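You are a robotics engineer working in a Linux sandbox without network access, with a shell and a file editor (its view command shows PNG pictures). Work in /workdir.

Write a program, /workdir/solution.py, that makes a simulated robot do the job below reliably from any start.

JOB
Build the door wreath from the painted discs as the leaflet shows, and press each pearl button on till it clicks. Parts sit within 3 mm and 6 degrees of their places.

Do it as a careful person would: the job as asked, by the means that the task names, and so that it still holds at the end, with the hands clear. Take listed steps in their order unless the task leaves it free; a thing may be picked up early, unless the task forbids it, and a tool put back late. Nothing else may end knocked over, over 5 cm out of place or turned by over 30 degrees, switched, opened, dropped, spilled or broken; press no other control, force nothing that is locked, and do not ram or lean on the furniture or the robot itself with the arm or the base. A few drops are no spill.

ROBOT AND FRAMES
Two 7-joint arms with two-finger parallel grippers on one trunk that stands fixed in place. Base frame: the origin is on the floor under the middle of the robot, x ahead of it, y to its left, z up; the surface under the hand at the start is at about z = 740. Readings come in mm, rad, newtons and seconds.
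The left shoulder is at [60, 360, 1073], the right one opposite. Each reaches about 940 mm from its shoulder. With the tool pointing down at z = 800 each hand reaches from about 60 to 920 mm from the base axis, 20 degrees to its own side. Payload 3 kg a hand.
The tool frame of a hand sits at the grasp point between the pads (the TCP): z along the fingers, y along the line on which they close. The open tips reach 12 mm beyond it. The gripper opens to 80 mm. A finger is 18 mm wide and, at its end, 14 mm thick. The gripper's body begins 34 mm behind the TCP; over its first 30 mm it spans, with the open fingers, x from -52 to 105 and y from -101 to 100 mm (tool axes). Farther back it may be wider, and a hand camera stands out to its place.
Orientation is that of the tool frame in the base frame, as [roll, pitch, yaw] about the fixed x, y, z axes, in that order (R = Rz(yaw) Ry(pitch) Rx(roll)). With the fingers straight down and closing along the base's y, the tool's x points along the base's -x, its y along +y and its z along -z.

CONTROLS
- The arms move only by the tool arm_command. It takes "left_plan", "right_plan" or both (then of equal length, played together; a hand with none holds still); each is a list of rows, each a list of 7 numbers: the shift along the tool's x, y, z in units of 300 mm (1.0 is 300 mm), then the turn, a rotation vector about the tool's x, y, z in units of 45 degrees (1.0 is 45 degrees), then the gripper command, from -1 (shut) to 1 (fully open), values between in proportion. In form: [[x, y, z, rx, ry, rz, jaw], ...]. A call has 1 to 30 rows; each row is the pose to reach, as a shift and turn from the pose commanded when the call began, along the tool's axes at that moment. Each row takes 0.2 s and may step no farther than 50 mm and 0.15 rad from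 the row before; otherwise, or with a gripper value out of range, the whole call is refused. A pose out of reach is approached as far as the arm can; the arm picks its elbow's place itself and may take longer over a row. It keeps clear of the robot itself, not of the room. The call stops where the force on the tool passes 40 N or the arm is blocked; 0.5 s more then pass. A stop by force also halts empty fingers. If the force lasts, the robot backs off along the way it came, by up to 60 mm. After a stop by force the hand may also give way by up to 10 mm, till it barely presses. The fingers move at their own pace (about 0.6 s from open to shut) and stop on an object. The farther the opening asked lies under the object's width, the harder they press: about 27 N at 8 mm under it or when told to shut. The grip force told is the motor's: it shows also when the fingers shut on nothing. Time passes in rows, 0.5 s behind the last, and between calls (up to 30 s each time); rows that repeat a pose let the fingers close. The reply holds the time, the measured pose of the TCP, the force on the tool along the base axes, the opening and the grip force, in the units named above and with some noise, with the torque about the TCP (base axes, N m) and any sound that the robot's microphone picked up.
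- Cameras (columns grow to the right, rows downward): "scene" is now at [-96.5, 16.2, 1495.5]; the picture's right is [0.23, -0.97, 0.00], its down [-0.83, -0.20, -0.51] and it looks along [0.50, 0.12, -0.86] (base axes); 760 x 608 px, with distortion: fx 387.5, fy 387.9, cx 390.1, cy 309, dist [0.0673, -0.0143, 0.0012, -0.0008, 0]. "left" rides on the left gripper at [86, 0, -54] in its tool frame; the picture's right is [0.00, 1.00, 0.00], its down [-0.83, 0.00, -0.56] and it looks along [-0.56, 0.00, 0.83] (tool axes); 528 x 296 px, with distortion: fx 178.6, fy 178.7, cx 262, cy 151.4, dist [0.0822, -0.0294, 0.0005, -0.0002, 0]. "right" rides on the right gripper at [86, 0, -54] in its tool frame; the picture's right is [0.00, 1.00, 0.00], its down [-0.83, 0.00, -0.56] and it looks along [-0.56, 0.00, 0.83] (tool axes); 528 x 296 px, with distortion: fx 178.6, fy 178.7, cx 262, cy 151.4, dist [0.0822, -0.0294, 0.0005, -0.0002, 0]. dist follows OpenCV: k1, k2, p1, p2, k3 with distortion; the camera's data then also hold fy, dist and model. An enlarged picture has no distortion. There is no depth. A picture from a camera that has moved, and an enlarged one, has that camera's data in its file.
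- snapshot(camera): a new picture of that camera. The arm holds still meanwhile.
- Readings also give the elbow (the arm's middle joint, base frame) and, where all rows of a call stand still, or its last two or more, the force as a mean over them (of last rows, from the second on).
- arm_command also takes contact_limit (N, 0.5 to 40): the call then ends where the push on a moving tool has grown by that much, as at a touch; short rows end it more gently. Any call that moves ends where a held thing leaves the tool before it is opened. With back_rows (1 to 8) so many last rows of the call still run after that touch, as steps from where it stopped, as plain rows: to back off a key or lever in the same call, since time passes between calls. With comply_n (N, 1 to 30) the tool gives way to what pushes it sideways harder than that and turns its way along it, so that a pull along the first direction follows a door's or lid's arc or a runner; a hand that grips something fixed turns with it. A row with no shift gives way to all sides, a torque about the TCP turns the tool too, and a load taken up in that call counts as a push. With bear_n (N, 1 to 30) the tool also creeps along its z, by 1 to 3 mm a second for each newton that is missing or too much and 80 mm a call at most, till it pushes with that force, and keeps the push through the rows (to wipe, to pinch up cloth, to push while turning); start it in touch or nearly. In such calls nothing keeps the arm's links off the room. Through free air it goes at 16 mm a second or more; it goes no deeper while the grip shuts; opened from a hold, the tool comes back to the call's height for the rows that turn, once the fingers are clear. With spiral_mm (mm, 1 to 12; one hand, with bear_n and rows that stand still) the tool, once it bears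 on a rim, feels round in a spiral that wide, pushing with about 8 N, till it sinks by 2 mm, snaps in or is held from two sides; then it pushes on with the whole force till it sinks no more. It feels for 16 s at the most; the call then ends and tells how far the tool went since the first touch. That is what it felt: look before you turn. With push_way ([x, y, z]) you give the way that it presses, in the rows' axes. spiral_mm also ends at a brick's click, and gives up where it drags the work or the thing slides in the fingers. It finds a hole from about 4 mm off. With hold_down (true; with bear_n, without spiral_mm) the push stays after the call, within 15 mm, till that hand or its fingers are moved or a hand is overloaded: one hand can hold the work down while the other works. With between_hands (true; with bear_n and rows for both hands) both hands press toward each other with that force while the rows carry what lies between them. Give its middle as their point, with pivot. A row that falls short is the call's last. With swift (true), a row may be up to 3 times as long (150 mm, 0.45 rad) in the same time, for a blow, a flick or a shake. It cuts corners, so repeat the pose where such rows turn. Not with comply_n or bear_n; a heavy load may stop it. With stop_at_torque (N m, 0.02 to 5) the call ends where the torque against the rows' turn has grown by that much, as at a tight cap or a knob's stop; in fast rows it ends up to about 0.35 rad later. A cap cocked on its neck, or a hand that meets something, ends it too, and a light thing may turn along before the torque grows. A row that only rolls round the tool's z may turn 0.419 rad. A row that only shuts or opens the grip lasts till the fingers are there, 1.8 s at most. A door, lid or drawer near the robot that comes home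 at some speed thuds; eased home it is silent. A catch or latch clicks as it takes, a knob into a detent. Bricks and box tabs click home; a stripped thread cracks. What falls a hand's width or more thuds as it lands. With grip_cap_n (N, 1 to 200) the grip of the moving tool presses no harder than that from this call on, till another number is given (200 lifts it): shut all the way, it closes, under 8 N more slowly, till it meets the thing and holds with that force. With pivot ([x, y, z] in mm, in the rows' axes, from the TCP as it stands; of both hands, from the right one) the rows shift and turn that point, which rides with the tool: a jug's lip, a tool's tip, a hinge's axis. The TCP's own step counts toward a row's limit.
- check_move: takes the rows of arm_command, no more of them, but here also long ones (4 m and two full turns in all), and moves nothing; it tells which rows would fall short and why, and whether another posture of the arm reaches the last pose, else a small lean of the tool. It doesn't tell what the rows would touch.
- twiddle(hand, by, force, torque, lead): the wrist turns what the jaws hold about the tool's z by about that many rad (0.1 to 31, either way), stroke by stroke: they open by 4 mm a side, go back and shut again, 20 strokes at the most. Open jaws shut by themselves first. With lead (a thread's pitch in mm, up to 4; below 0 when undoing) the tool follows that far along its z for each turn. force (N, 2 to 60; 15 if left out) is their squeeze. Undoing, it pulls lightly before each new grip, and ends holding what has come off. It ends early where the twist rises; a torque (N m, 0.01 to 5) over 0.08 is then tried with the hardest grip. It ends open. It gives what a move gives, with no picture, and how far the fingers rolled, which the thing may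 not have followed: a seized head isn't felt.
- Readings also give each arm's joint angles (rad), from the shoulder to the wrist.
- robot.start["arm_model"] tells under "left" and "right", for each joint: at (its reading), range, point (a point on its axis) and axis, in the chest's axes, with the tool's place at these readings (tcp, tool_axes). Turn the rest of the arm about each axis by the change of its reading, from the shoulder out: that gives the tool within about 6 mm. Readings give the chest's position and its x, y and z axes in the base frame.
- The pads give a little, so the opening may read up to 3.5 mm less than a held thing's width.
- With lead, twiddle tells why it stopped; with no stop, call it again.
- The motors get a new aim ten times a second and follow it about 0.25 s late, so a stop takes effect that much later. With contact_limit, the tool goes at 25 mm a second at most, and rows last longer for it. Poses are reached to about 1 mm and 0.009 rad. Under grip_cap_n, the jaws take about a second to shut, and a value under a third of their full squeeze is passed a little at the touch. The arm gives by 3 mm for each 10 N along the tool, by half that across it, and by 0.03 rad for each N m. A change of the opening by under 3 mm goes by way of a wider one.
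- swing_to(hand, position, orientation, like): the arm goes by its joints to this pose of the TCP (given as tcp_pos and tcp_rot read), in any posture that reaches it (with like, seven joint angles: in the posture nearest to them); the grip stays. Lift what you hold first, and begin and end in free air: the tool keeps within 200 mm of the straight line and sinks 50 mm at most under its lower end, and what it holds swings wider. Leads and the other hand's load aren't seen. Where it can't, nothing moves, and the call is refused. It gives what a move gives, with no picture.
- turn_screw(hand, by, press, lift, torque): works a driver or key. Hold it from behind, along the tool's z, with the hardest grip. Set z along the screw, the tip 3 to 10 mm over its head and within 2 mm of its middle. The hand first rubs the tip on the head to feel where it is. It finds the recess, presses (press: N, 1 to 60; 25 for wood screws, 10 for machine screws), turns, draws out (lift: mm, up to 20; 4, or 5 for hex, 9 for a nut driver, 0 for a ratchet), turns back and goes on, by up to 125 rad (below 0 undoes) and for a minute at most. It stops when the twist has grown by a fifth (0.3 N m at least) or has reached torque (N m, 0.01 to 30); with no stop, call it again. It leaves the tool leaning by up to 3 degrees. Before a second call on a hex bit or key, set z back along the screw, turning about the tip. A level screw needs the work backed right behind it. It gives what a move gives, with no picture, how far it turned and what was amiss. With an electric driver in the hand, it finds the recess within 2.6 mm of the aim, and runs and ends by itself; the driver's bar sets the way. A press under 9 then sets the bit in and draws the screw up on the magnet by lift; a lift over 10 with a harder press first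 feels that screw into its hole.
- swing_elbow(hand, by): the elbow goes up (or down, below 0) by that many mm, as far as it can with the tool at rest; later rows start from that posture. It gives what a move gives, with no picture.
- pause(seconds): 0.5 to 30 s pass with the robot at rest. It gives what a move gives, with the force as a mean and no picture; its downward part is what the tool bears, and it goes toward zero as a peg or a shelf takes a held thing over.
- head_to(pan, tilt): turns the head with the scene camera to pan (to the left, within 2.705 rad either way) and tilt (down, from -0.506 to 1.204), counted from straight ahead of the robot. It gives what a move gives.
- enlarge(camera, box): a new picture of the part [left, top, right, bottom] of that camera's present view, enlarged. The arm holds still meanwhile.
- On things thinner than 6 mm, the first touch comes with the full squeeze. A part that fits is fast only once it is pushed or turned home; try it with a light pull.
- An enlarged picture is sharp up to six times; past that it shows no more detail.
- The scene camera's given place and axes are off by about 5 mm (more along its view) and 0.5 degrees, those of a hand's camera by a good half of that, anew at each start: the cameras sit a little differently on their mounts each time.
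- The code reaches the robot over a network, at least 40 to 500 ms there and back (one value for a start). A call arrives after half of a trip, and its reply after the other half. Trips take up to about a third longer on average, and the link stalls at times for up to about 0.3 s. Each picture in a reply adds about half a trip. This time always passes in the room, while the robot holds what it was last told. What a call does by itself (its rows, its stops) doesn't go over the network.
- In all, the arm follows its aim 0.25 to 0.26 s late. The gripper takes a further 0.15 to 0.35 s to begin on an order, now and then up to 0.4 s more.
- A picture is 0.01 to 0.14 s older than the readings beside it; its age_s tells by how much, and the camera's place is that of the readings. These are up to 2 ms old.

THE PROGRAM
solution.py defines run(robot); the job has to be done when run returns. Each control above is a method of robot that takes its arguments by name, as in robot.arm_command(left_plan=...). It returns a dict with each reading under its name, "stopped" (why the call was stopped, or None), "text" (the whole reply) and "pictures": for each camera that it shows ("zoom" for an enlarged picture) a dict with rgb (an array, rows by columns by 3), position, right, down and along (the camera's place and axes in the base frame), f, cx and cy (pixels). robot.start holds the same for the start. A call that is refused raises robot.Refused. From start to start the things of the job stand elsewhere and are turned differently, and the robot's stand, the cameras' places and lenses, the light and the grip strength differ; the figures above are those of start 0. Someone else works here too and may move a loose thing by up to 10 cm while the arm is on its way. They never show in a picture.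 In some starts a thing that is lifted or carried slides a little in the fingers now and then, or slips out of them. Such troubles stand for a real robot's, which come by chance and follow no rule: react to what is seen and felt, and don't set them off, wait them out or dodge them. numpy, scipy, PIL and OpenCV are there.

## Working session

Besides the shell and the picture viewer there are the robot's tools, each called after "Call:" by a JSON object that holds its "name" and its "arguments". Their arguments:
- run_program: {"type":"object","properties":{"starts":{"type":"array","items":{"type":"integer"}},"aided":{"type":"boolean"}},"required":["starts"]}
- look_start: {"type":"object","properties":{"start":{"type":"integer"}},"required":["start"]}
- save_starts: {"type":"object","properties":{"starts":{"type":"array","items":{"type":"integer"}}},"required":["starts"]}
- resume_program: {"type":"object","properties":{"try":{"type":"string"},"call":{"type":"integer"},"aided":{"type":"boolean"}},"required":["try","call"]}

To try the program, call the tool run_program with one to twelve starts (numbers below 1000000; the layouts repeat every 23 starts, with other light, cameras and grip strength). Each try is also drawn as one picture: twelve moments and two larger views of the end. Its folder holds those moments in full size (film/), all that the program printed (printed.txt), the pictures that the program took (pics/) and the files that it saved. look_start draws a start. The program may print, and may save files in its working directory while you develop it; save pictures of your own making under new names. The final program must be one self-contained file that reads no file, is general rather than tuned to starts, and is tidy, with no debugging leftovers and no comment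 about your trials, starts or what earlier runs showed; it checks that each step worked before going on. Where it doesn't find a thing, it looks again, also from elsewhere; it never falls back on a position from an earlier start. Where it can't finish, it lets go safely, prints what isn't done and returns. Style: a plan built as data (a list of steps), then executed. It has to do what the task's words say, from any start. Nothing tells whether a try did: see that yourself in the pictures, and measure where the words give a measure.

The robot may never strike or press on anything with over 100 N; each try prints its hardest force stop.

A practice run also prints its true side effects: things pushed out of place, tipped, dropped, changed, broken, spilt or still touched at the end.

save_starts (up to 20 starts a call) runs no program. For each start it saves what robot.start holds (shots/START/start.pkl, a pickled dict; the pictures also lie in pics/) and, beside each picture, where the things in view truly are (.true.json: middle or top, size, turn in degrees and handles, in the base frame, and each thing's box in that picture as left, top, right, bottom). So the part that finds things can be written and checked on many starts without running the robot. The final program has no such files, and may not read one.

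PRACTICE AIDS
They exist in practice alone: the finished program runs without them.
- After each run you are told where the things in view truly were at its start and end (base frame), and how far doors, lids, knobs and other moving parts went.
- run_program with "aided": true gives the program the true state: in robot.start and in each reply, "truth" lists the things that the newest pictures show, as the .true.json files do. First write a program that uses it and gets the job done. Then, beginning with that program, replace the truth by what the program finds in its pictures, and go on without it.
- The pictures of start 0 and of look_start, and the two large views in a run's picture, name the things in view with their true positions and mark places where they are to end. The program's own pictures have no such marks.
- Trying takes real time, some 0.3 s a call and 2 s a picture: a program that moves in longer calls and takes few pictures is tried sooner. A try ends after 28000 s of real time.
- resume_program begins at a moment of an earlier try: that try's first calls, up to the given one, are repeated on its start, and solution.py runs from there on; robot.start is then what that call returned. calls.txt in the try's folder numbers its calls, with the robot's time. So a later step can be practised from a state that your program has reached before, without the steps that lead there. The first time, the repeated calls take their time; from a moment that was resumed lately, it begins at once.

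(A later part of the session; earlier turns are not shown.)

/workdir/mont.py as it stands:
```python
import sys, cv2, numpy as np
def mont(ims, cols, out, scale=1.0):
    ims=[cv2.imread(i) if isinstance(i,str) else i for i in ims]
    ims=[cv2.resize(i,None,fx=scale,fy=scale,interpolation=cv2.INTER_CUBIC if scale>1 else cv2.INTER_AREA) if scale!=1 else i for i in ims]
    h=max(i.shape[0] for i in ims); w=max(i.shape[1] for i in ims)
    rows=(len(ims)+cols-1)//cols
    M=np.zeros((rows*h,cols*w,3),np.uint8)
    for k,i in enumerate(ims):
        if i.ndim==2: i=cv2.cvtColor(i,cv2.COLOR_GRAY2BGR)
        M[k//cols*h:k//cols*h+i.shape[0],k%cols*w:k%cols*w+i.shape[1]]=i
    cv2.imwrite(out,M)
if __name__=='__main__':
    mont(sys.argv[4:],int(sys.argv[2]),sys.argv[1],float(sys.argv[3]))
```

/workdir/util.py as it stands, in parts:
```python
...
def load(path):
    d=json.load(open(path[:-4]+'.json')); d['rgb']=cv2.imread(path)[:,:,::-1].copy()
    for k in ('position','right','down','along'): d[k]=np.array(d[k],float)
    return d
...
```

View /workdir/v/a.png

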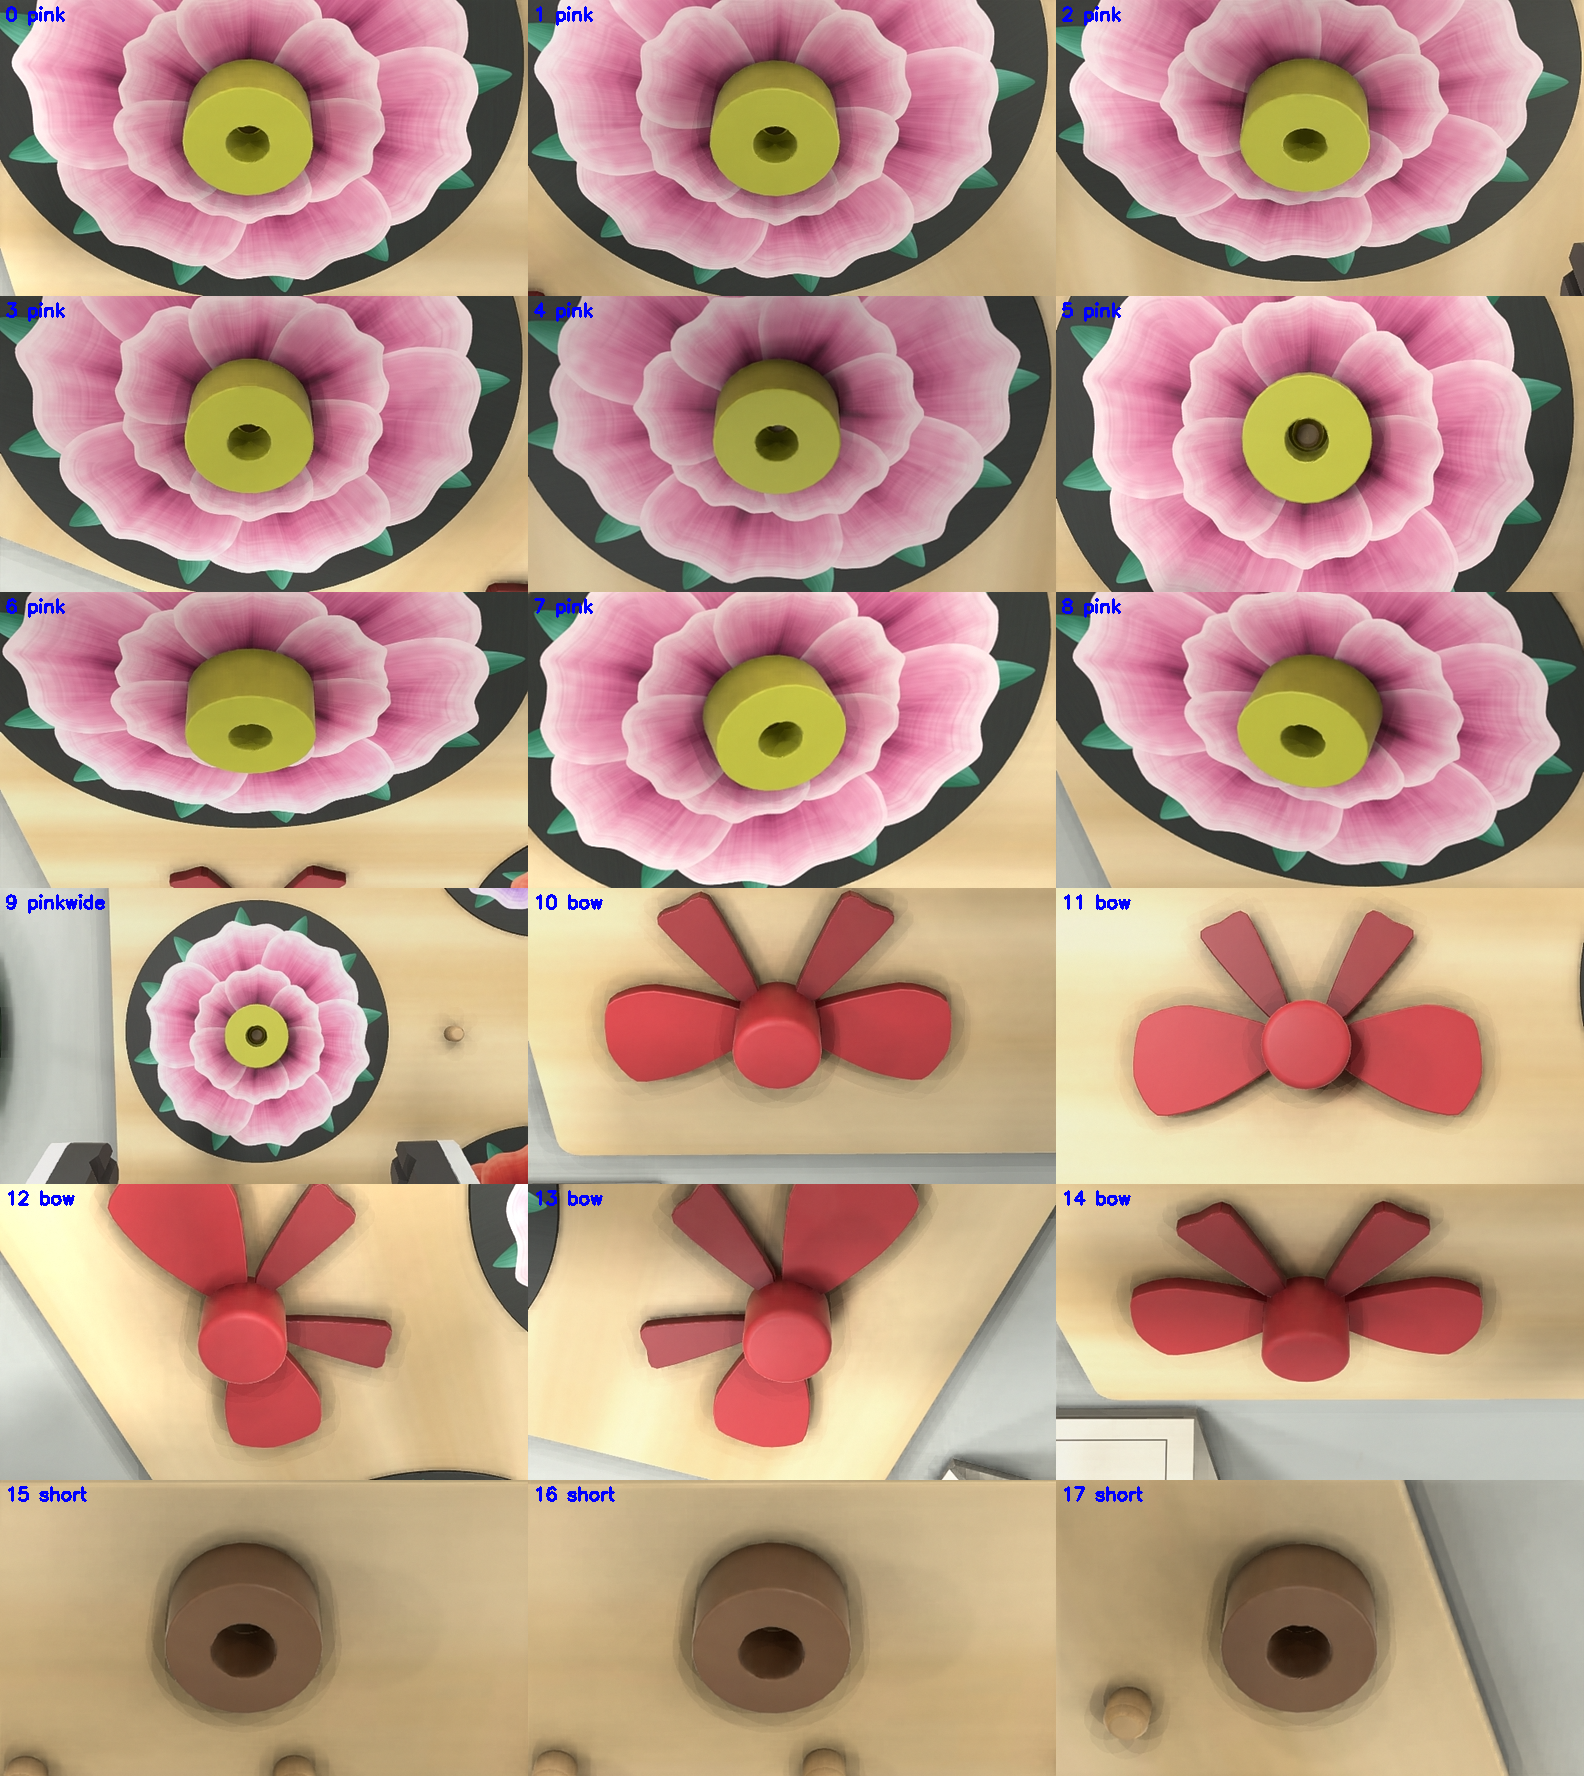

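View /workdir/v/b.png

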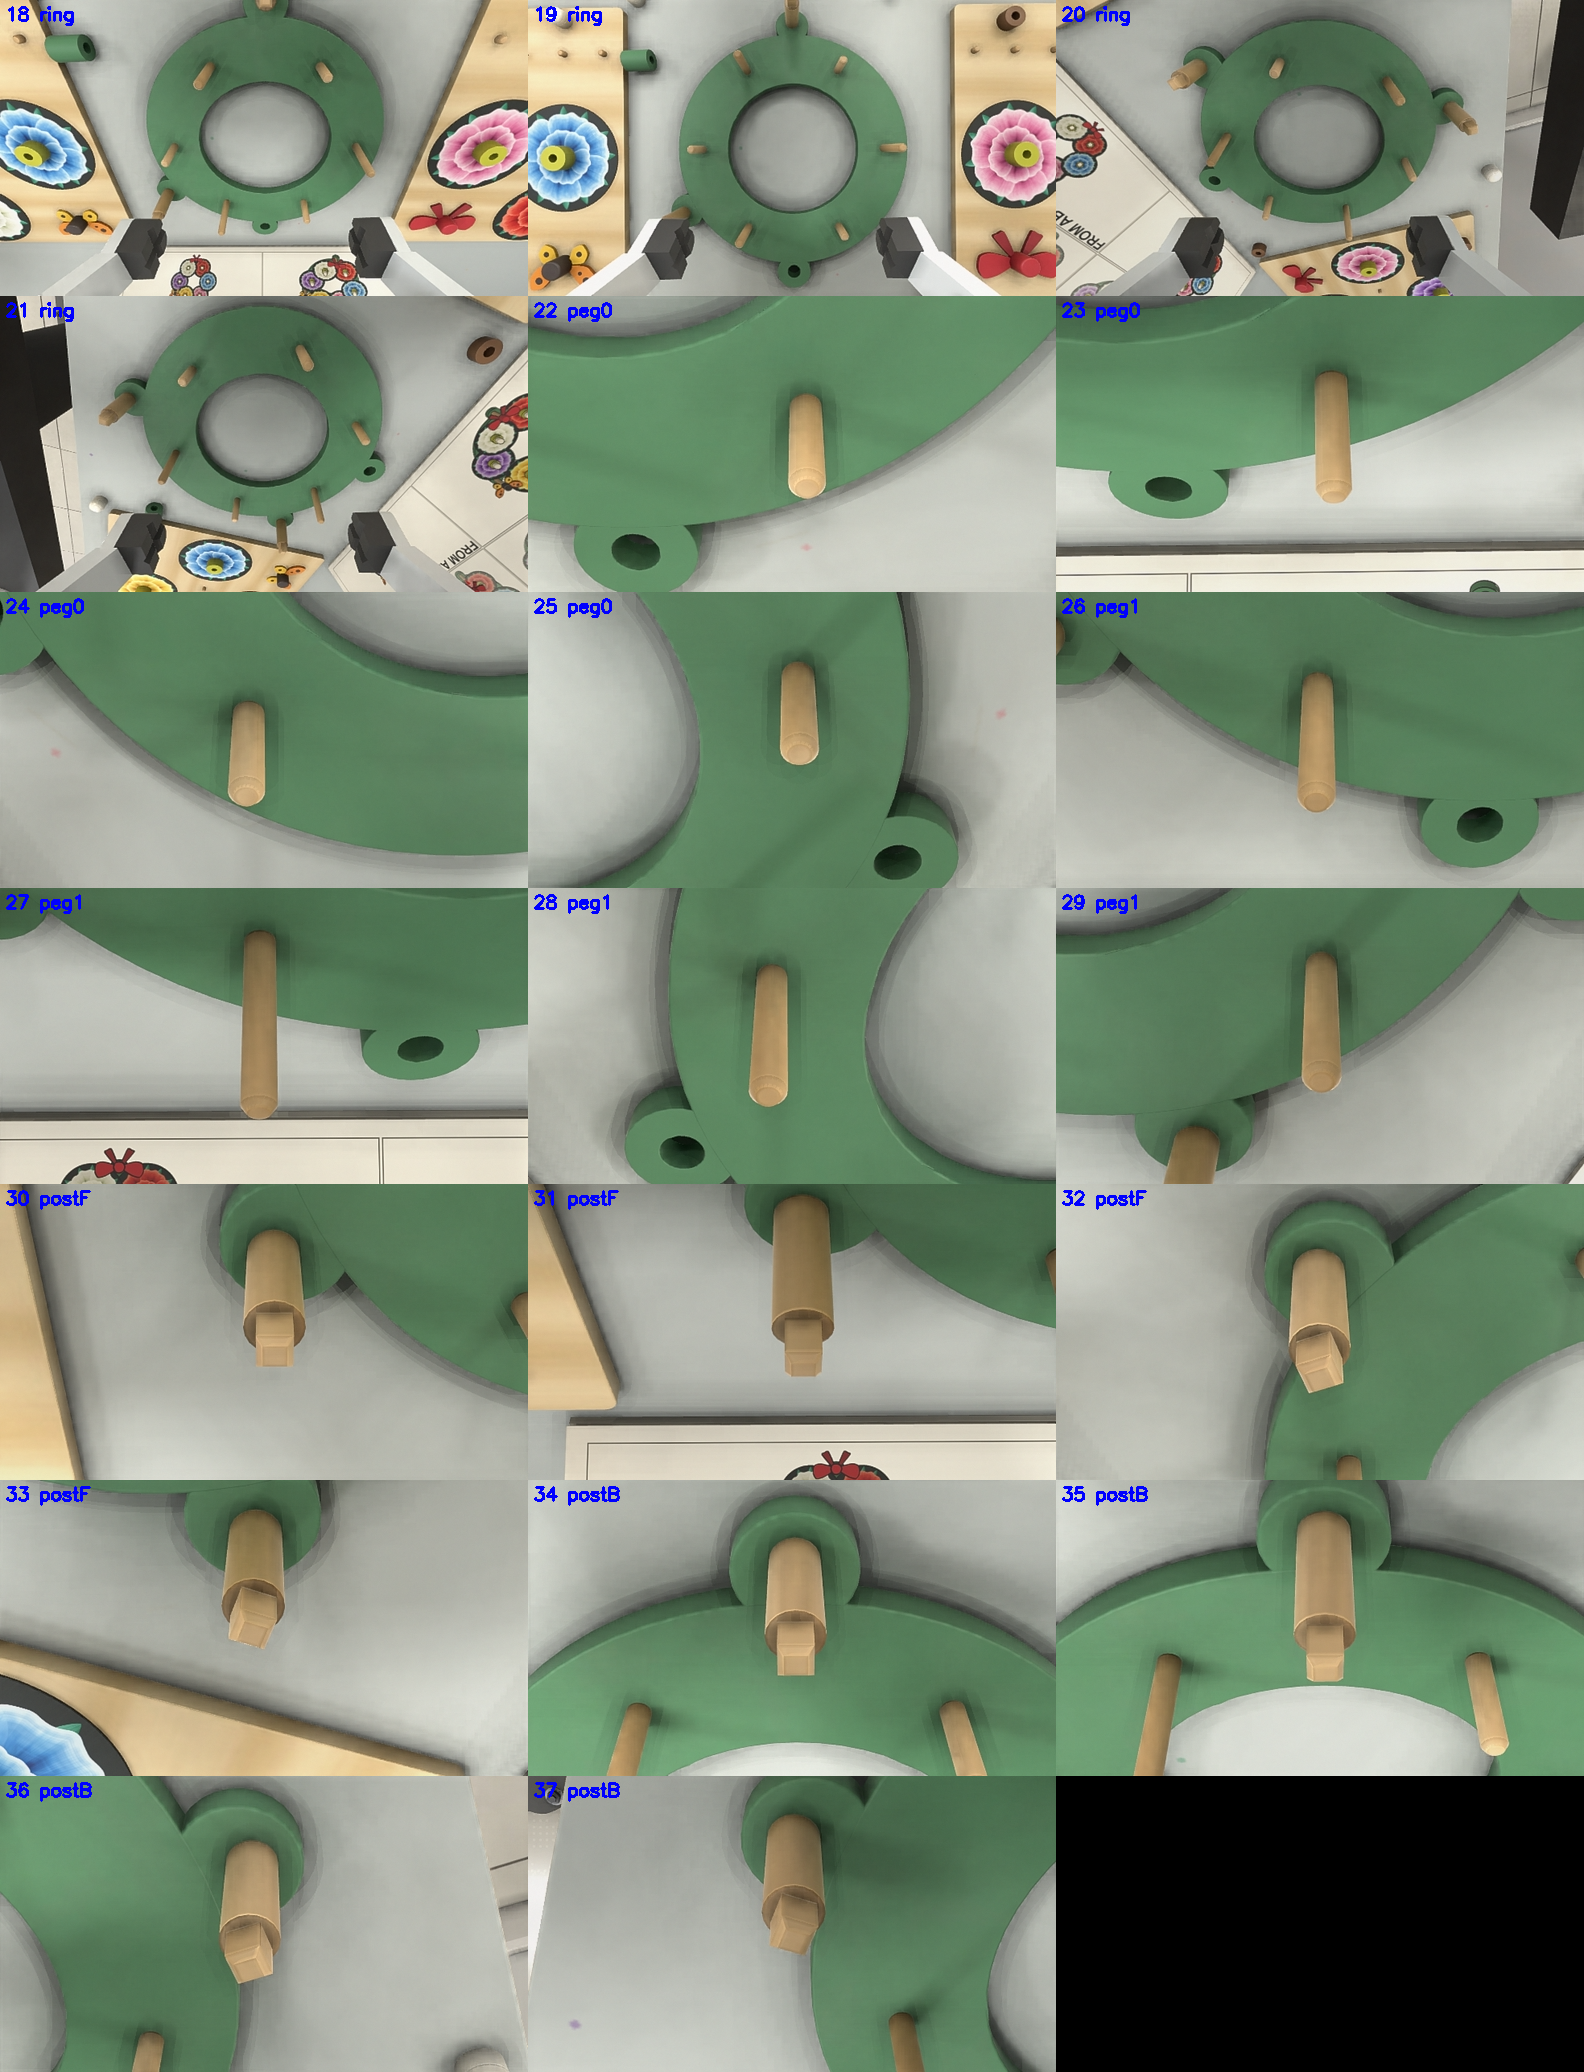

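View /workdir/v/c.png

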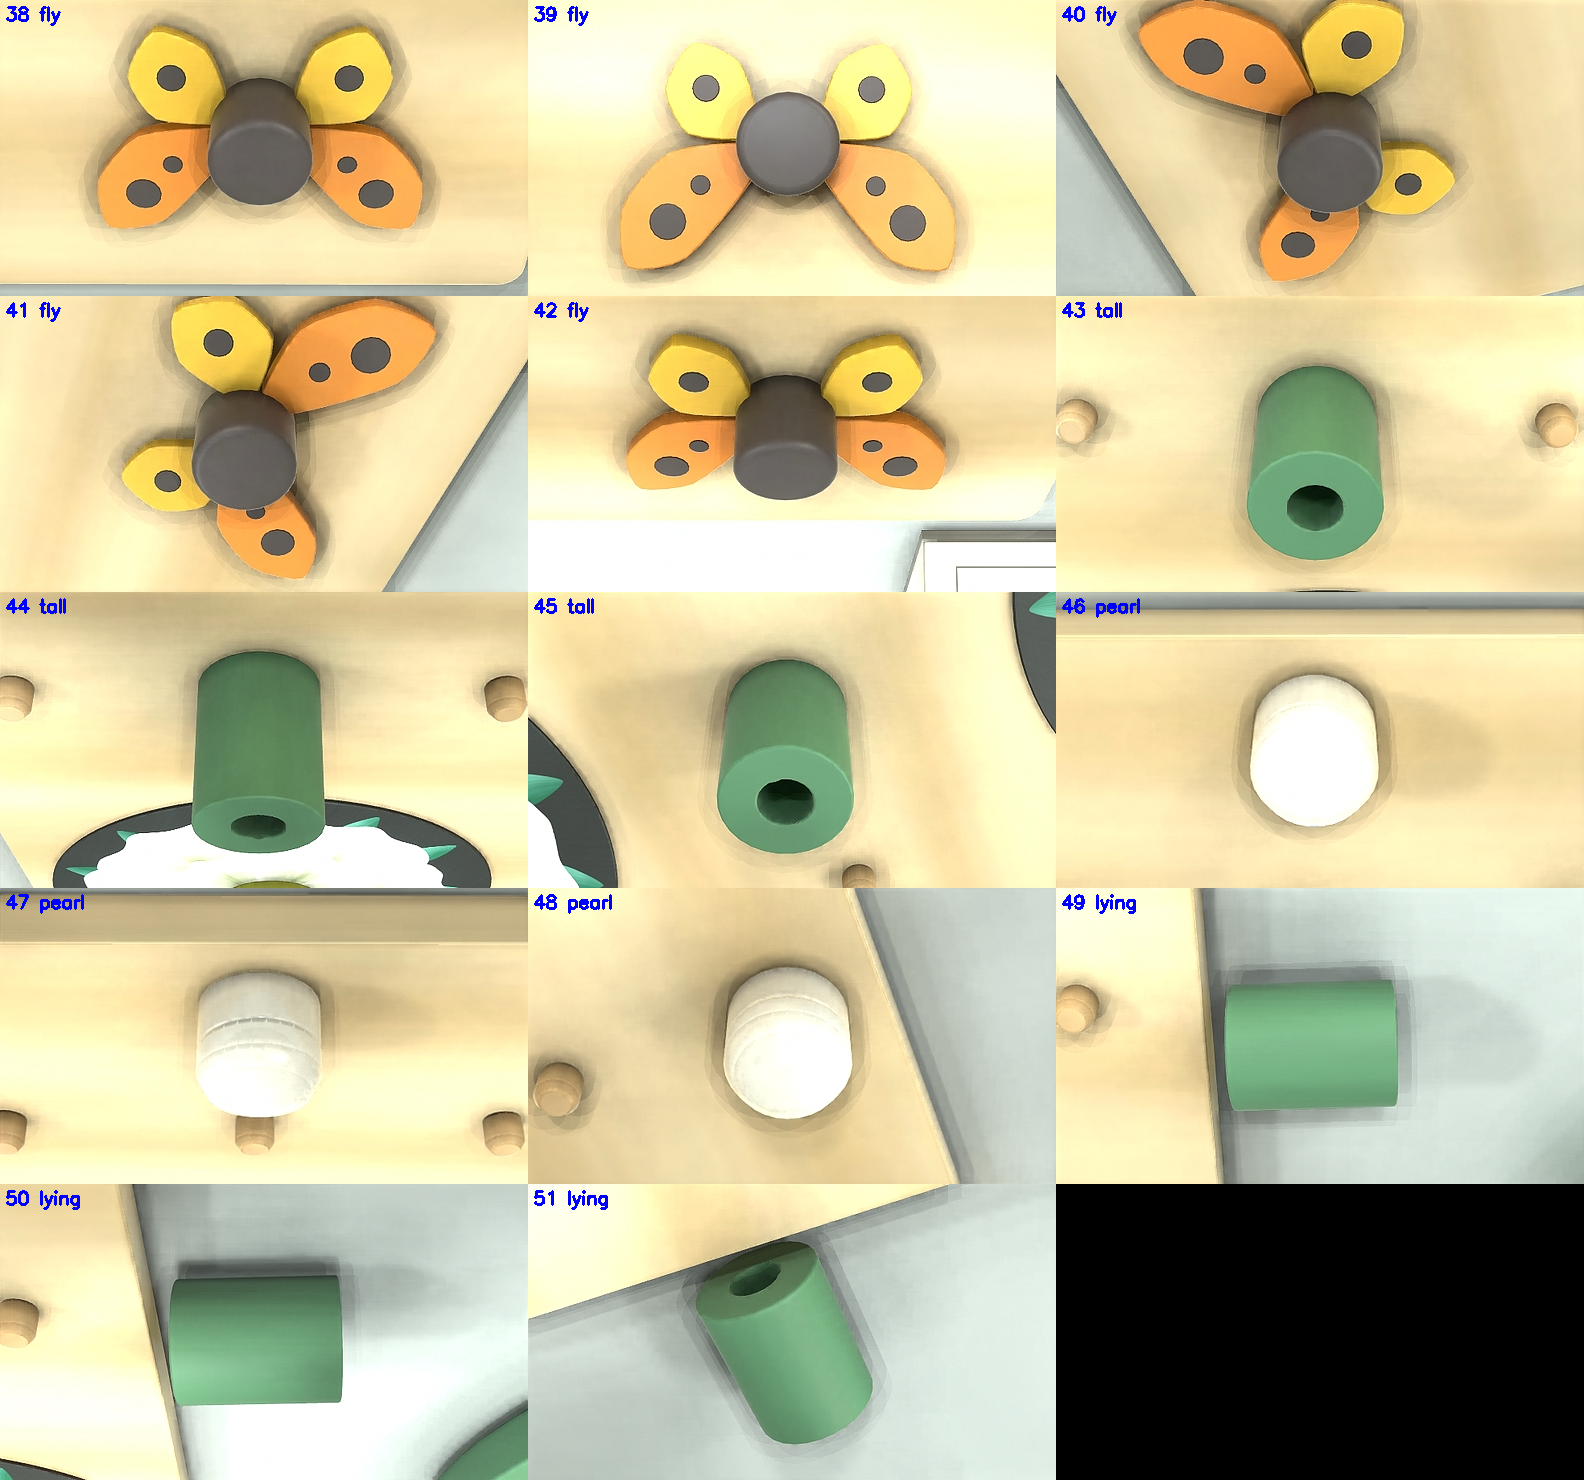

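```bash
cd /workdir; cat > fit0.py <<'E'
import numpy as np, cv2, pickle
from scipy.spatial.transform import Rotation as Rot
np.set_printoptions(precision=2,suppress=True,linewidth=200)
def rv(w): return Rot.from_rotvec(w).as_matrix()
class View:
    def __init__(s,pic):
        s.rgb=pic['rgb']; s.img=cv2.GaussianBlur(pic['rgb'].astype(np.float32),(0,0),0.8)
        s.f=pic['f']; s.c=np.array([pic['cx'],pic['cy']]); s.pos0=np.array(pic['position'],float)
        u,_,vt=np.linalg.svd(np.column_stack([pic['right'],pic['down'],pic['along']])); s.ax0=u@vt
        s.setcal(np.zeros(7))
    def setcal(s,d):
        s.pos=s.pos0+s.ax0@d[:3]; s.ax=s.ax0@rv(d[3:6]/200); s.k=1+(d[6]/200 if len(d)>6 else 0)
    def project(s,P):
        c=(P-s.pos)@s.ax; return c[...,:2]/c[...,2:]*s.f*s.k+s.c
    def onz(s,uv,z):
        uv=np.array(uv,float).reshape(-1,2); d=np.c_[(uv-s.c)/s.f/s.k,np.ones(len(uv))]@s.ax.T
        return s.pos+d*((z-s.pos[2])/d[:,2])[:,None]
def circle(c,r,n=72,a0=0,a1=360):
    a=np.radians(np.linspace(a0,a1,n,endpoint=False)); return np.c_[c[0]+r*np.cos(a),c[1]+r*np.sin(a),np.full(n,c[2])],np.c_[-np.sin(a),np.cos(a),0*a]
def edges(v,P,T,reach):
    uv=v.project(P); t=v.project(P+0.1*T)-uv; t/=np.linalg.norm(t,axis=1)[:,None]+1e-9; n=np.c_[t[:,1],-t[:,0]]
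    s=np.arange(-reach-1,reach+1.01,0.5)
    q=(uv[:,None]+n[:,None]*s[None,:,None]).astype(np.float32)
    pr=cv2.remap(v.img,q[...,0],q[...,1],cv2.INTER_LINEAR,borderMode=cv2.BORDER_REPLICATE)
    g=np.linalg.norm(pr[:,2:]-pr[:,:-2],axis=2); s=s[1:-1]
    k=np.argmax((g*np.exp(-0.5*(s/reach)**2))[:,1:-1],1)+1; i=np.arange(len(k))
    a,b,c=g[i,k-1],g[i,k],g[i,k+1]; d=s[k]+0.5*np.clip(0.5*(a-c)/np.minimum(a-2*b+c,-1e-6),-1,1)
    h,w=v.img.shape[:2]; ok=(uv[:,0]>3)&(uv[:,0]<w-4)&(uv[:,1]>3)&(uv[:,1]<h-4)&(b>=a)&(b>=c)
    return uv+n*d[:,None],n,ok*np.minimum(b/10,1)
def solve(model,x,views,reaches=(14,10,7,5,3,3,3),prior=None,verbose=True):
    """model(x,i)->P,T with views' calibration set"""
    x=np.array(x,float); x0=x.copy()
    for reach in reaches:
        obs=[edges(v,*model(x,i),reach) for i,v in enumerate(views)]
        def res(x): return np.concatenate([((v.project(P)-o[0])*o[1]).sum(1) for i,(v,o) in enumerate(zip(views,obs)) for P in [model(x,i)[0]]])
        w0=np.concatenate([o[2] for o in obs])
        for it in range(4):
            r=res(x); J=np.column_stack([(res(x+1e-3*e)-r)/1e-3 for e in np.eye(len(x))])
            w=w0/(1+(r/(reach/4))**2)**2
            pw=np.full(len(x),1e-3) if prior is None else prior
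            H=J.T@(J*w[:,None])+np.diag(pw); x=x-np.linalg.solve(H,J.T@(w*r)+pw*(x-x0))
    r=res(x)
    if verbose: print('rms',np.sqrt((w*r*r).sum()/w.sum()),'n',w.sum(),len(w),'sd',np.sqrt(np.diag(np.linalg.inv(H)))*0.5)
    return x
def draw(v,P,sc=1):
    im=cv2.resize(v.rgb[:,:,::-1],None,fx=sc,fy=sc,interpolation=cv2.INTER_CUBIC)
    for u in (v.project(P)+.5)*sc-.5:
        if abs(u).max()<1e4: cv2.circle(im,(int(u[0]*16),int(u[1]*16)),12,(255,0,0),-1,cv2.LINE_AA,4)
    return im
E
cat > m1.py <<'E'
from fit0 import *
from mont import mont
D=pickle.load(open('views0.pkl','rb'))
V=[View(z) for n,z,p,R in D]
vs=V[:10]
def model(x,i):
    vs[i].setcal(x[:7]); c=x[7:10]
    parts=[circle(c,x[10]),circle(c,x[11],36),circle(c-[0,0,x[12]],x[13],200)]
    return np.vstack([p[0] for p in parts]),np.vstack([p[1] for p in parts])
pr=np.full(14,1e-3); pr[6]=1e6
x=solve(model,[0,0,0,0,0,0,0,456,440,763,13,4.5,12,60],vs,reaches=(25,20,14,10,7,5,3,3,2,2),prior=pr); print(x)
x2=solve(model,x,vs,reaches=(3,2,2)); print(x2)
np.save('cal0.npy',x[:7])
mont([draw(v,model(x,i)[0]) for i,v in enumerate(vs)],3,'v/a.png')
E
python3 m1.py
```

```text
rms 0.20815717561931243 n 1080.4410118854198 3080 sd [0.02 0.03 0.04 0.02 0.02 0.02 0.   0.01 0.01 0.04 0.01 0.01 0.03 0.02]
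[  3.87   1.72  -3.32   1.13  -0.39   1.34  -0.   456.25 439.62 763.04  13.39   4.54  12.84  59.96]
rms 0.2037266804766535 n 1082.1797285431803 3080 sd [0.02 0.03 0.12 0.03 0.02 0.02 0.1  0.01 0.01 0.04 0.01 0.01 0.03 0.03]
[  3.88   1.75  -2.85   1.16  -0.41   1.35  -0.42 456.26 439.63 763.04  13.38   4.54  12.75  59.87]
```

View /workdir/v/a.png

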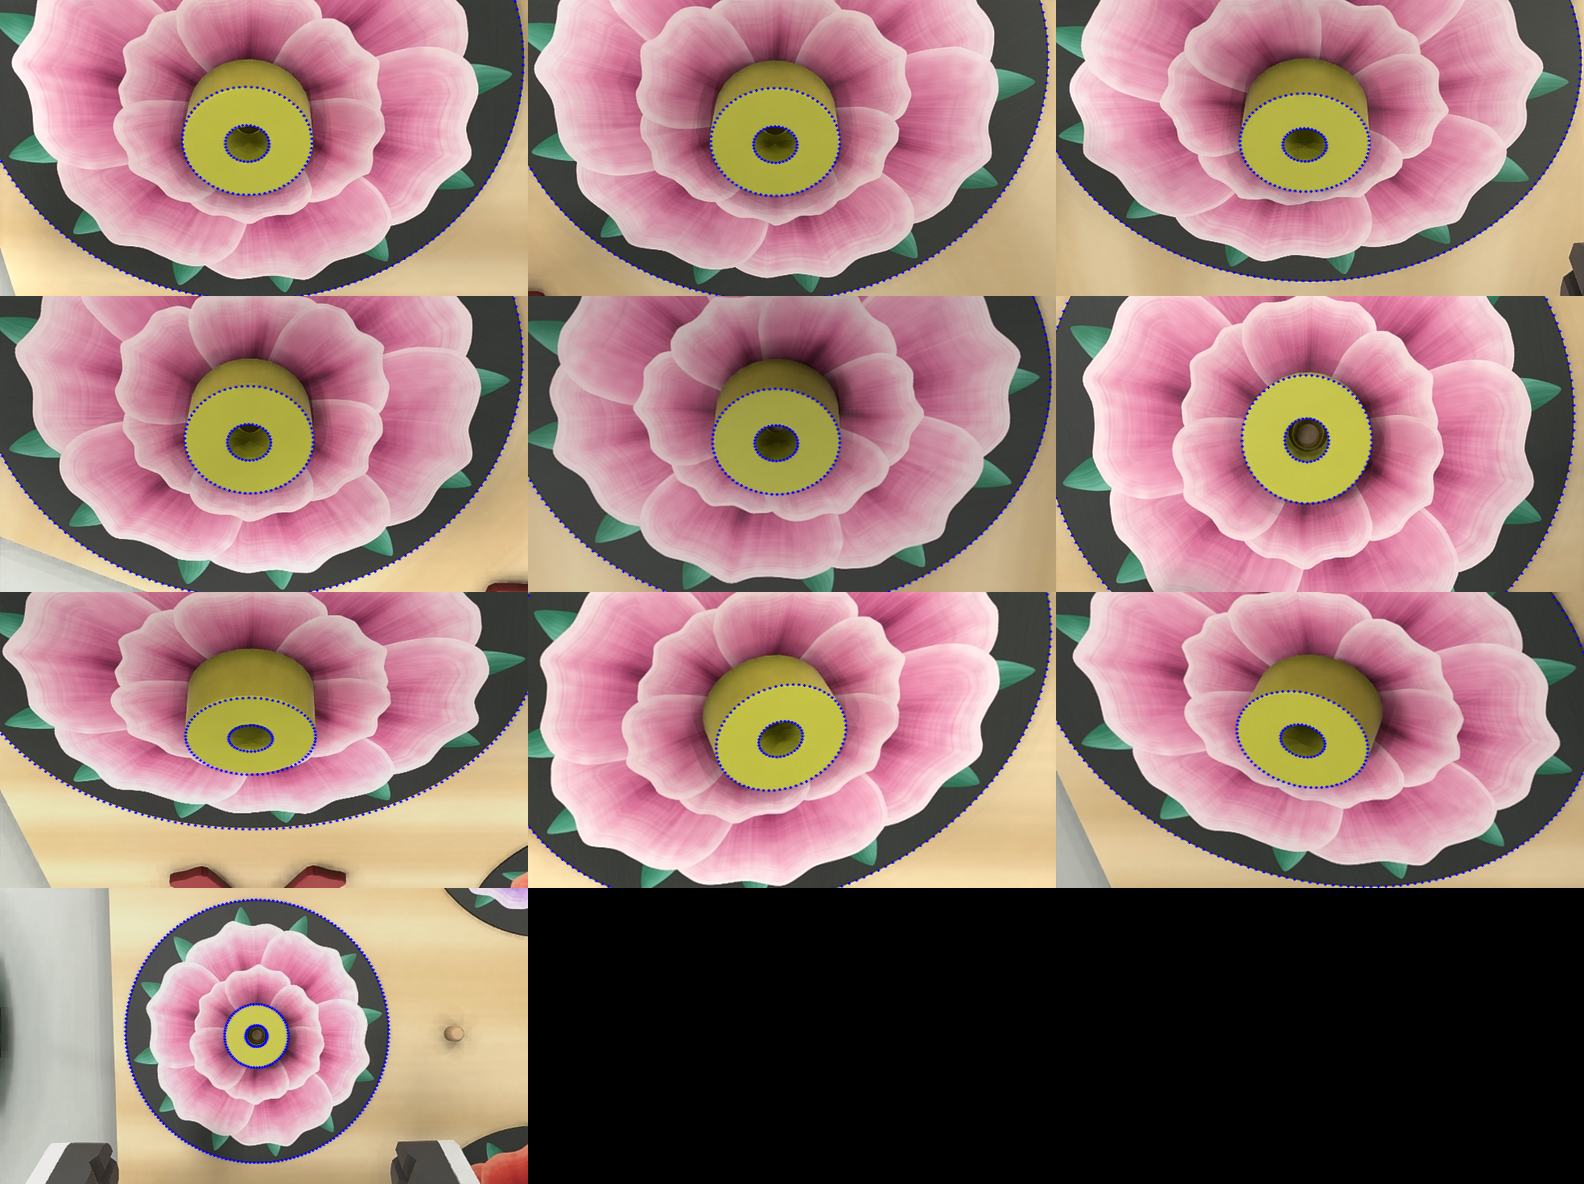

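```bash
cd /workdir; cat >> fit0.py <<'E'
def rev(c,prof,eye,creases=(),n=48,sil=True):
    """convex solid of revolution, vertical axis; fixed number of points, hidden ones are sent away"""
    e=eye-c; prof=np.array(prof,float); a=np.linspace(0,2*np.pi,n,endpoint=False)+0.01; u=np.c_[np.cos(a),np.sin(a)]
    rad=u@e[:2]; P=[];T=[];vis=[]
    d=np.diff(prof,axis=0); nr,nh=d[:,1],-d[:,0]
    front=nr[:,None]*(rad[None]-prof[:-1,0,None])+nh[:,None]*(e[2]-prof[:-1,1,None])>0
    for i in range(1,len(prof)-1):
        P.append(np.c_[u*prof[i,0],np.full(n,prof[i,1])]); T.append(np.c_[-u[:,1],u[:,0],0*a])
        vis.append((front[i-1]!=front[i])|(front[i]&(i in creases)))
    rho=np.hypot(*e[:2]); az=np.arctan2(e[1],e[0])
    for i in range(len(d)):
        if abs(nr[i])<2.5: continue
        k=(prof[i,0]-nh[i]/nr[i]*(e[2]-prof[i,1]))/rho
        for sg in(1,-1):
            b=az+sg*np.arccos(np.clip(k,-1,1)); t=np.linspace(.08,.92,14)[:,None]; q=prof[i]+t*d[i]
            P.append(np.c_[q[:,0]*np.cos(b),q[:,0]*np.sin(b),q[:,1]]); T.append(np.tile([d[i,0]*np.cos(b),d[i,0]*np.sin(b),d[i,1]],(14,1))/np.linalg.norm(d[i])); vis.append(np.full(14,abs(k)<1))
    return np.vstack(P)+c,np.vstack(T),np.concatenate(vis)
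def wrap(f,x0,views):
    vis=[f(x0,i)[2] for i in range(len(views))]
    return lambda x,i:tuple(a[vis[i]] for a in f(x,i)[:2])
def cat(*parts):
    parts=[p if len(p)==3 else (p[0],p[1],np.ones(len(p[0]),bool)) for p in parts]
    return np.vstack([p[0] for p in parts]),np.vstack([p[1] for p in parts]),np.concatenate([p[2] for p in parts])
def seg(a,b,n=10):
    a,b=np.array(a,float),np.array(b,float); t=np.linspace(.12,.88,n)[:,None]; return a+t*(b-a),np.tile((b-a)/np.linalg.norm(b-a),(n,1))
E
cat > m2.py <<'E'
from fit0 import *
from mont import mont
D=pickle.load(open('views0.pkl','rb'))
V=[View(z) for n,z,p,R in D]
cal=np.load('cal0.npy')
for v in V[:38]: v.setcal(cal)
out=[]
def go(name,vs,f,x0,reaches=(10,7,5,3,3,2),sc=1):
    x=np.array(x0,float)
    x=solve(wrap(f,x,vs),x,vs,reaches,verbose=False); m=wrap(f,x,vs); x=solve(m,x,vs,(2,2)); print(name,x)
    out.extend(draw(v,m(x,i)[0],sc) for i,v in enumerate(vs)); return x
vs=V[18:22]+V[22:30]
def f(x,i):
    c=x[:3]; return cat(circle(c,x[3],200),circle(c,x[4],120),circle([x[5],x[6],c[2]],x[7],24),circle([x[5],x[6],c[2]],x[8],24,-80,80))
go('ring',vs,f,[448,190,752,125,68,448+137,190,6,16],reaches=(14,10,7,5,3,2,2))
out=out[:6]
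for name,vs,x0 in [('peg0',V[22:26],[532,238,752,786,4,2,2.7]),('peg1',V[26:30],[531,142,752,802,4,2,2.7])]:
    def f(x,i): return rev(np.array([x[0],x[1],0]),[(0,x[2]),(x[4],x[2]),(x[4],x[3]-x[5]),(x[6],x[3]),(0,x[3])],vs[i].pos,creases=(2,3))
    go(name,vs,f,x0,reaches=(14,10,7,5,3,2,2))
vs=V[15:18]
def f(x,i): return cat(rev(np.array([x[0],x[1],0]),[(0,x[2]),(x[4],x[2]),(x[4],x[3]),(0,x[3])],vs[i].pos,creases=(2,)),circle([x[0],x[1],x[3]],x[5],36))
go('short',vs,f,[309,431,749,761,11,4.5])
mont(out,3,'v/a.png')
E
python3 m2.py
```

```text
rms 0.25973374102195335 n 881.4569339116484 4416 sd [0.02 0.02 0.03 0.02 0.02 0.04 0.02 0.02 0.03]
ring [448.05 193.48 753.57 125.02  71.24 582.44 193.67   7.01  17.9 ]Traceback (most recent call last):
  File "/workdir/m2.py", line 19, in <module>
    go(name,vs,f,x0,reaches=(14,10,7,5,3,2,2))
    ~~^^^^^^^^^^^^^^^^^^^^^^^^^^^^^^^^^^^^^^^^
  File "/workdir/m2.py", line 10, in go
    x=solve(wrap(f,x,vs),x,vs,reaches,verbose=False); m=wrap(f,x,vs); x=solve(m,x,vs,(2,2)); print(name,x)
  File "/workdir/fit0.py", line 38, in solve
    r=res(x); J=np.column_stack([(res(x+1e-3*e)-r)/1e-3 for e in np.eye(len(x))])
  File "/workdir/fit0.py", line 35, in res
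    def res(x): return np.concatenate([((v.project(P)-o[0])*o[1]).sum(1) for i,(v,o) in enumerate(zip(views,obs)) for P in [model(x,i)[0]]])
                                                                                                                            ~~~~~^^^^^
  File "/workdir/fit0.py", line 69, in <lambda>
    return lambda x,i:tuple(a[vis[i]] for a in f(x,i)[:2])
                      ~~~~~^^^^^^^^^^^^^^^^^^^^^^^^^^^^^^^
  File "/workdir/fit0.py", line 69, in <genexpr>
    return lambda x,i:tuple(a[vis[i]] for a in f(x,i)[:2])
                            ~^^^^^^^^
IndexError: boolean index did not match indexed array along axis 0; size of axis is 200 but size of corresponding boolean axis is 172
```

View /workdir/v/a.png

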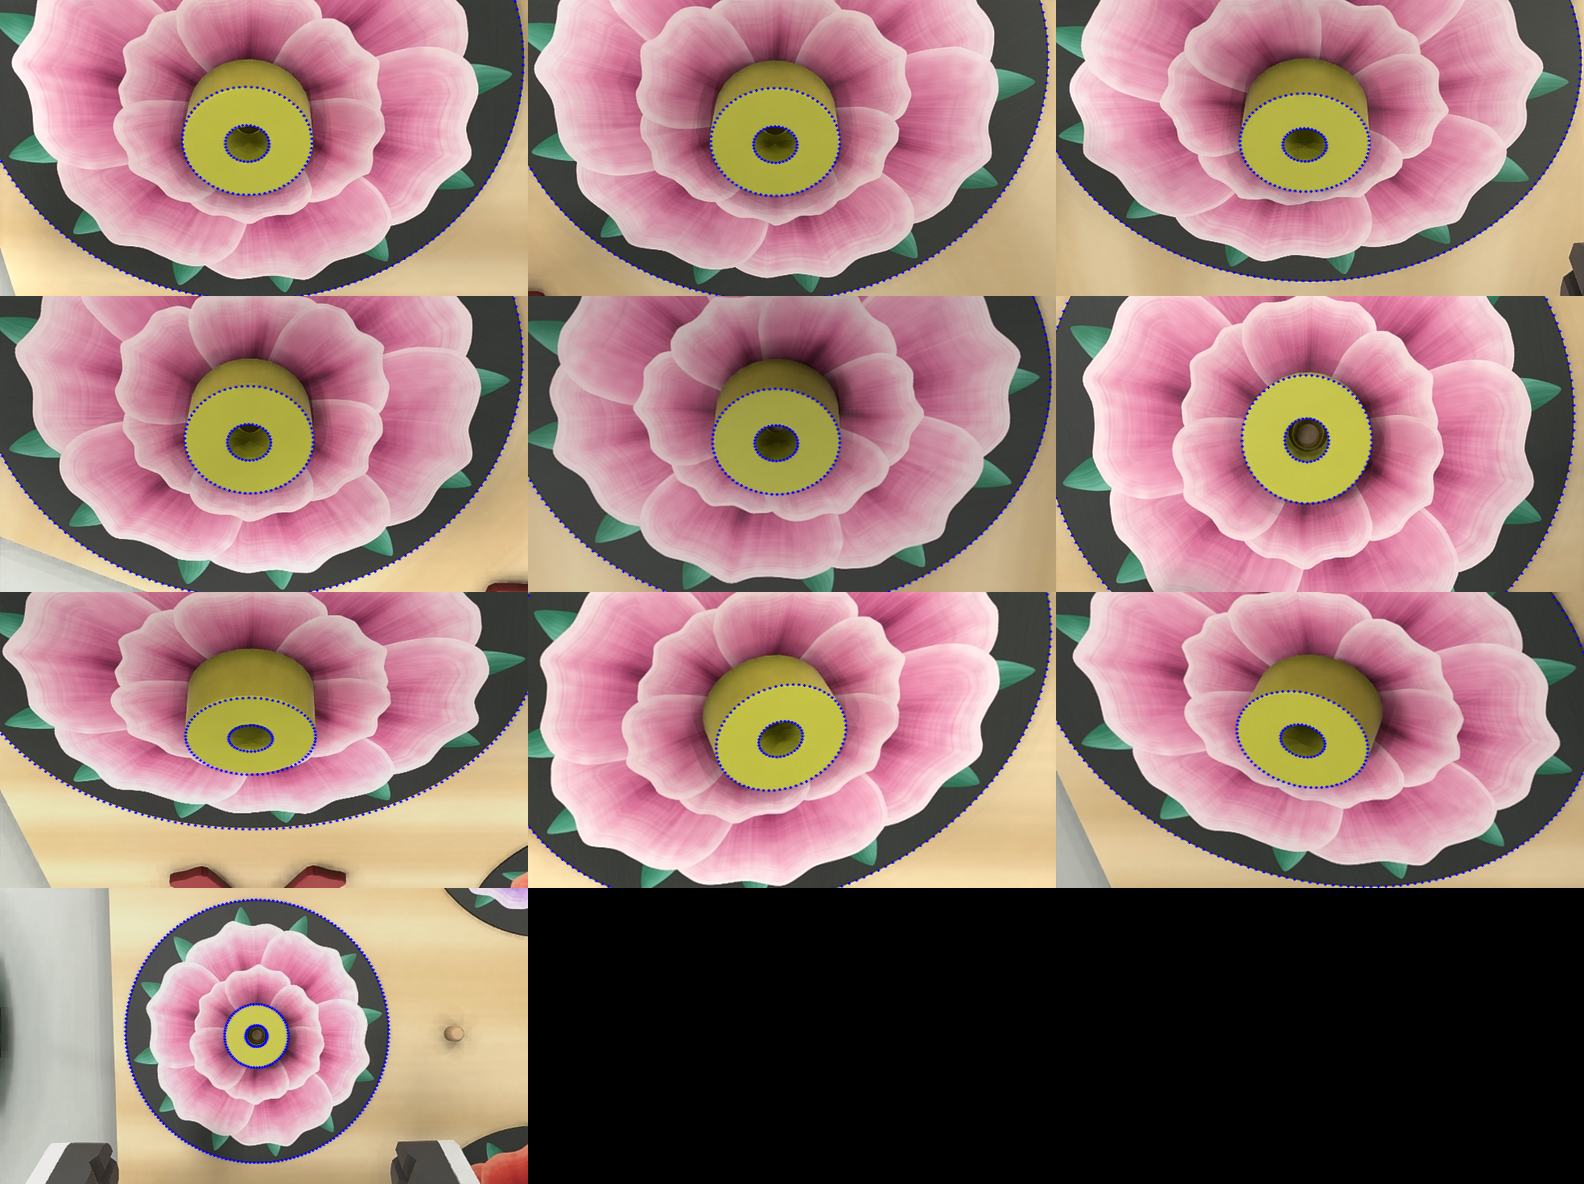

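```bash
cd /workdir; sed -i 's/if abs(nr\[i\])<2.5: continue/if i!=1: continue/' fit0.py; python3 - <<'E'
import re
s=open('m2.py').read()
s=s.replace("mont(out,3,'v/a.png')","""
for name,vs,x0 in [('postF',V[30:34],[519,71,753.6,793,7,803.6,4,3,2]),('postB',V[34:38],[307,193,753.6,793,7,803.6,4,3,2])]:
    def f(x,i):
        c=np.array([x[0],x[1],0]); q=[(1,1),(-1,1),(-1,-1),(1,-1)]; e=vs[i].pos-c
        ps=[rev(c,[(0,x[2]),(x[4],x[2]),(x[4],x[3]),(0,x[3])],vs[i].pos,creases=(2,))]
        for k in range(4):
            a,b=np.array(q[k]),np.array(q[(k+1)%4])
            ps.append(seg([*(c[:2]+a*x[7]),x[5]],[*(c[:2]+b*x[7]),x[5]]))
            s_=seg([*(c[:2]+a*x[6]),x[3]],[*(c[:2]+a*x[6]),x[5]-2]); ps.append((*s_,np.full(10,(a[0]*e[0]>4) or (a[1]*e[1]>4))))
        return cat(*ps)
    go(name,vs,f,x0,reaches=(14,10,7,5,3,2,2))
vs=V[10:15]
def f(x,i): return rev(np.array([x[0],x[1],0]),[(0,754),(x[2],754),(x[2],x[3]-x[4]),(x[2]-.3*x[4],x[3]-.3*x[4]),(x[2]-x[4],x[3]),(0,x[3])],vs[i].pos)
go('bow',vs,f,[574,440,10,767,2])
mont(out,3,'v/a.png')
""").replace("[532,238,752,786,4,2,2.7]","[533,242,753.6,786,4,2,2.7]").replace("[531,142,752,802,4,2,2.7]","[533,144.5,753.6,802,4,2,2.7]")
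open('m2.py','w').write(s)
E
python3 m2.py
```

```text
rms 0.25973374102195335 n 881.4569339116484 4416 sd [0.02 0.02 0.03 0.02 0.02 0.04 0.02 0.02 0.03]
ring [448.05 193.48 753.57 125.02  71.24 582.44 193.67   7.01  17.9 ]
rms 0.22597209457199258 n 261.9068433270487 588 sd [0.01 0.01 0.05 0.03 0.01 0.03 0.01]
peg0 [533.27 242.63 754.47 785.57   4.02  -0.01   4.01]
rms 0.21930561451492192 n 250.1680158001912 589 sd [0.01 0.01 0.05 0.02 0.01 0.03 0.01]
peg1 [533.18 144.7  754.8  801.75   4.02  -0.01   4.  ]
rms 0.26044930883017103 n 130.71334160524555 402 sd [0.02 0.01 0.05 0.03 0.01 0.01]
short [309.24 430.51 749.61 761.18  10.85   4.54]
rms 0.25665612731969295 n 80.46214357630959 656 sd [ 0.02  0.03  0.14  0.05  0.02  0.04  0.02  0.03 15.81]
postF [517.7   72.44 755.45 792.53   7.17 803.98   4.15   2.5    2.  ]
rms 0.23373203656051422 n 280.2080602180905 655 sd [ 0.01  0.01  0.06  0.03  0.01  0.04  0.01  0.02 15.81]
postB [310.25 193.78 754.33 790.19   6.96 799.89   4.02   3.95   2.  ]
rms 0.28341547046090326 n 110.78754252948647 352 sd [0.02 0.02 0.02 0.14 0.21]
bow [574.15 439.58  10.5  766.62   1.18]
```

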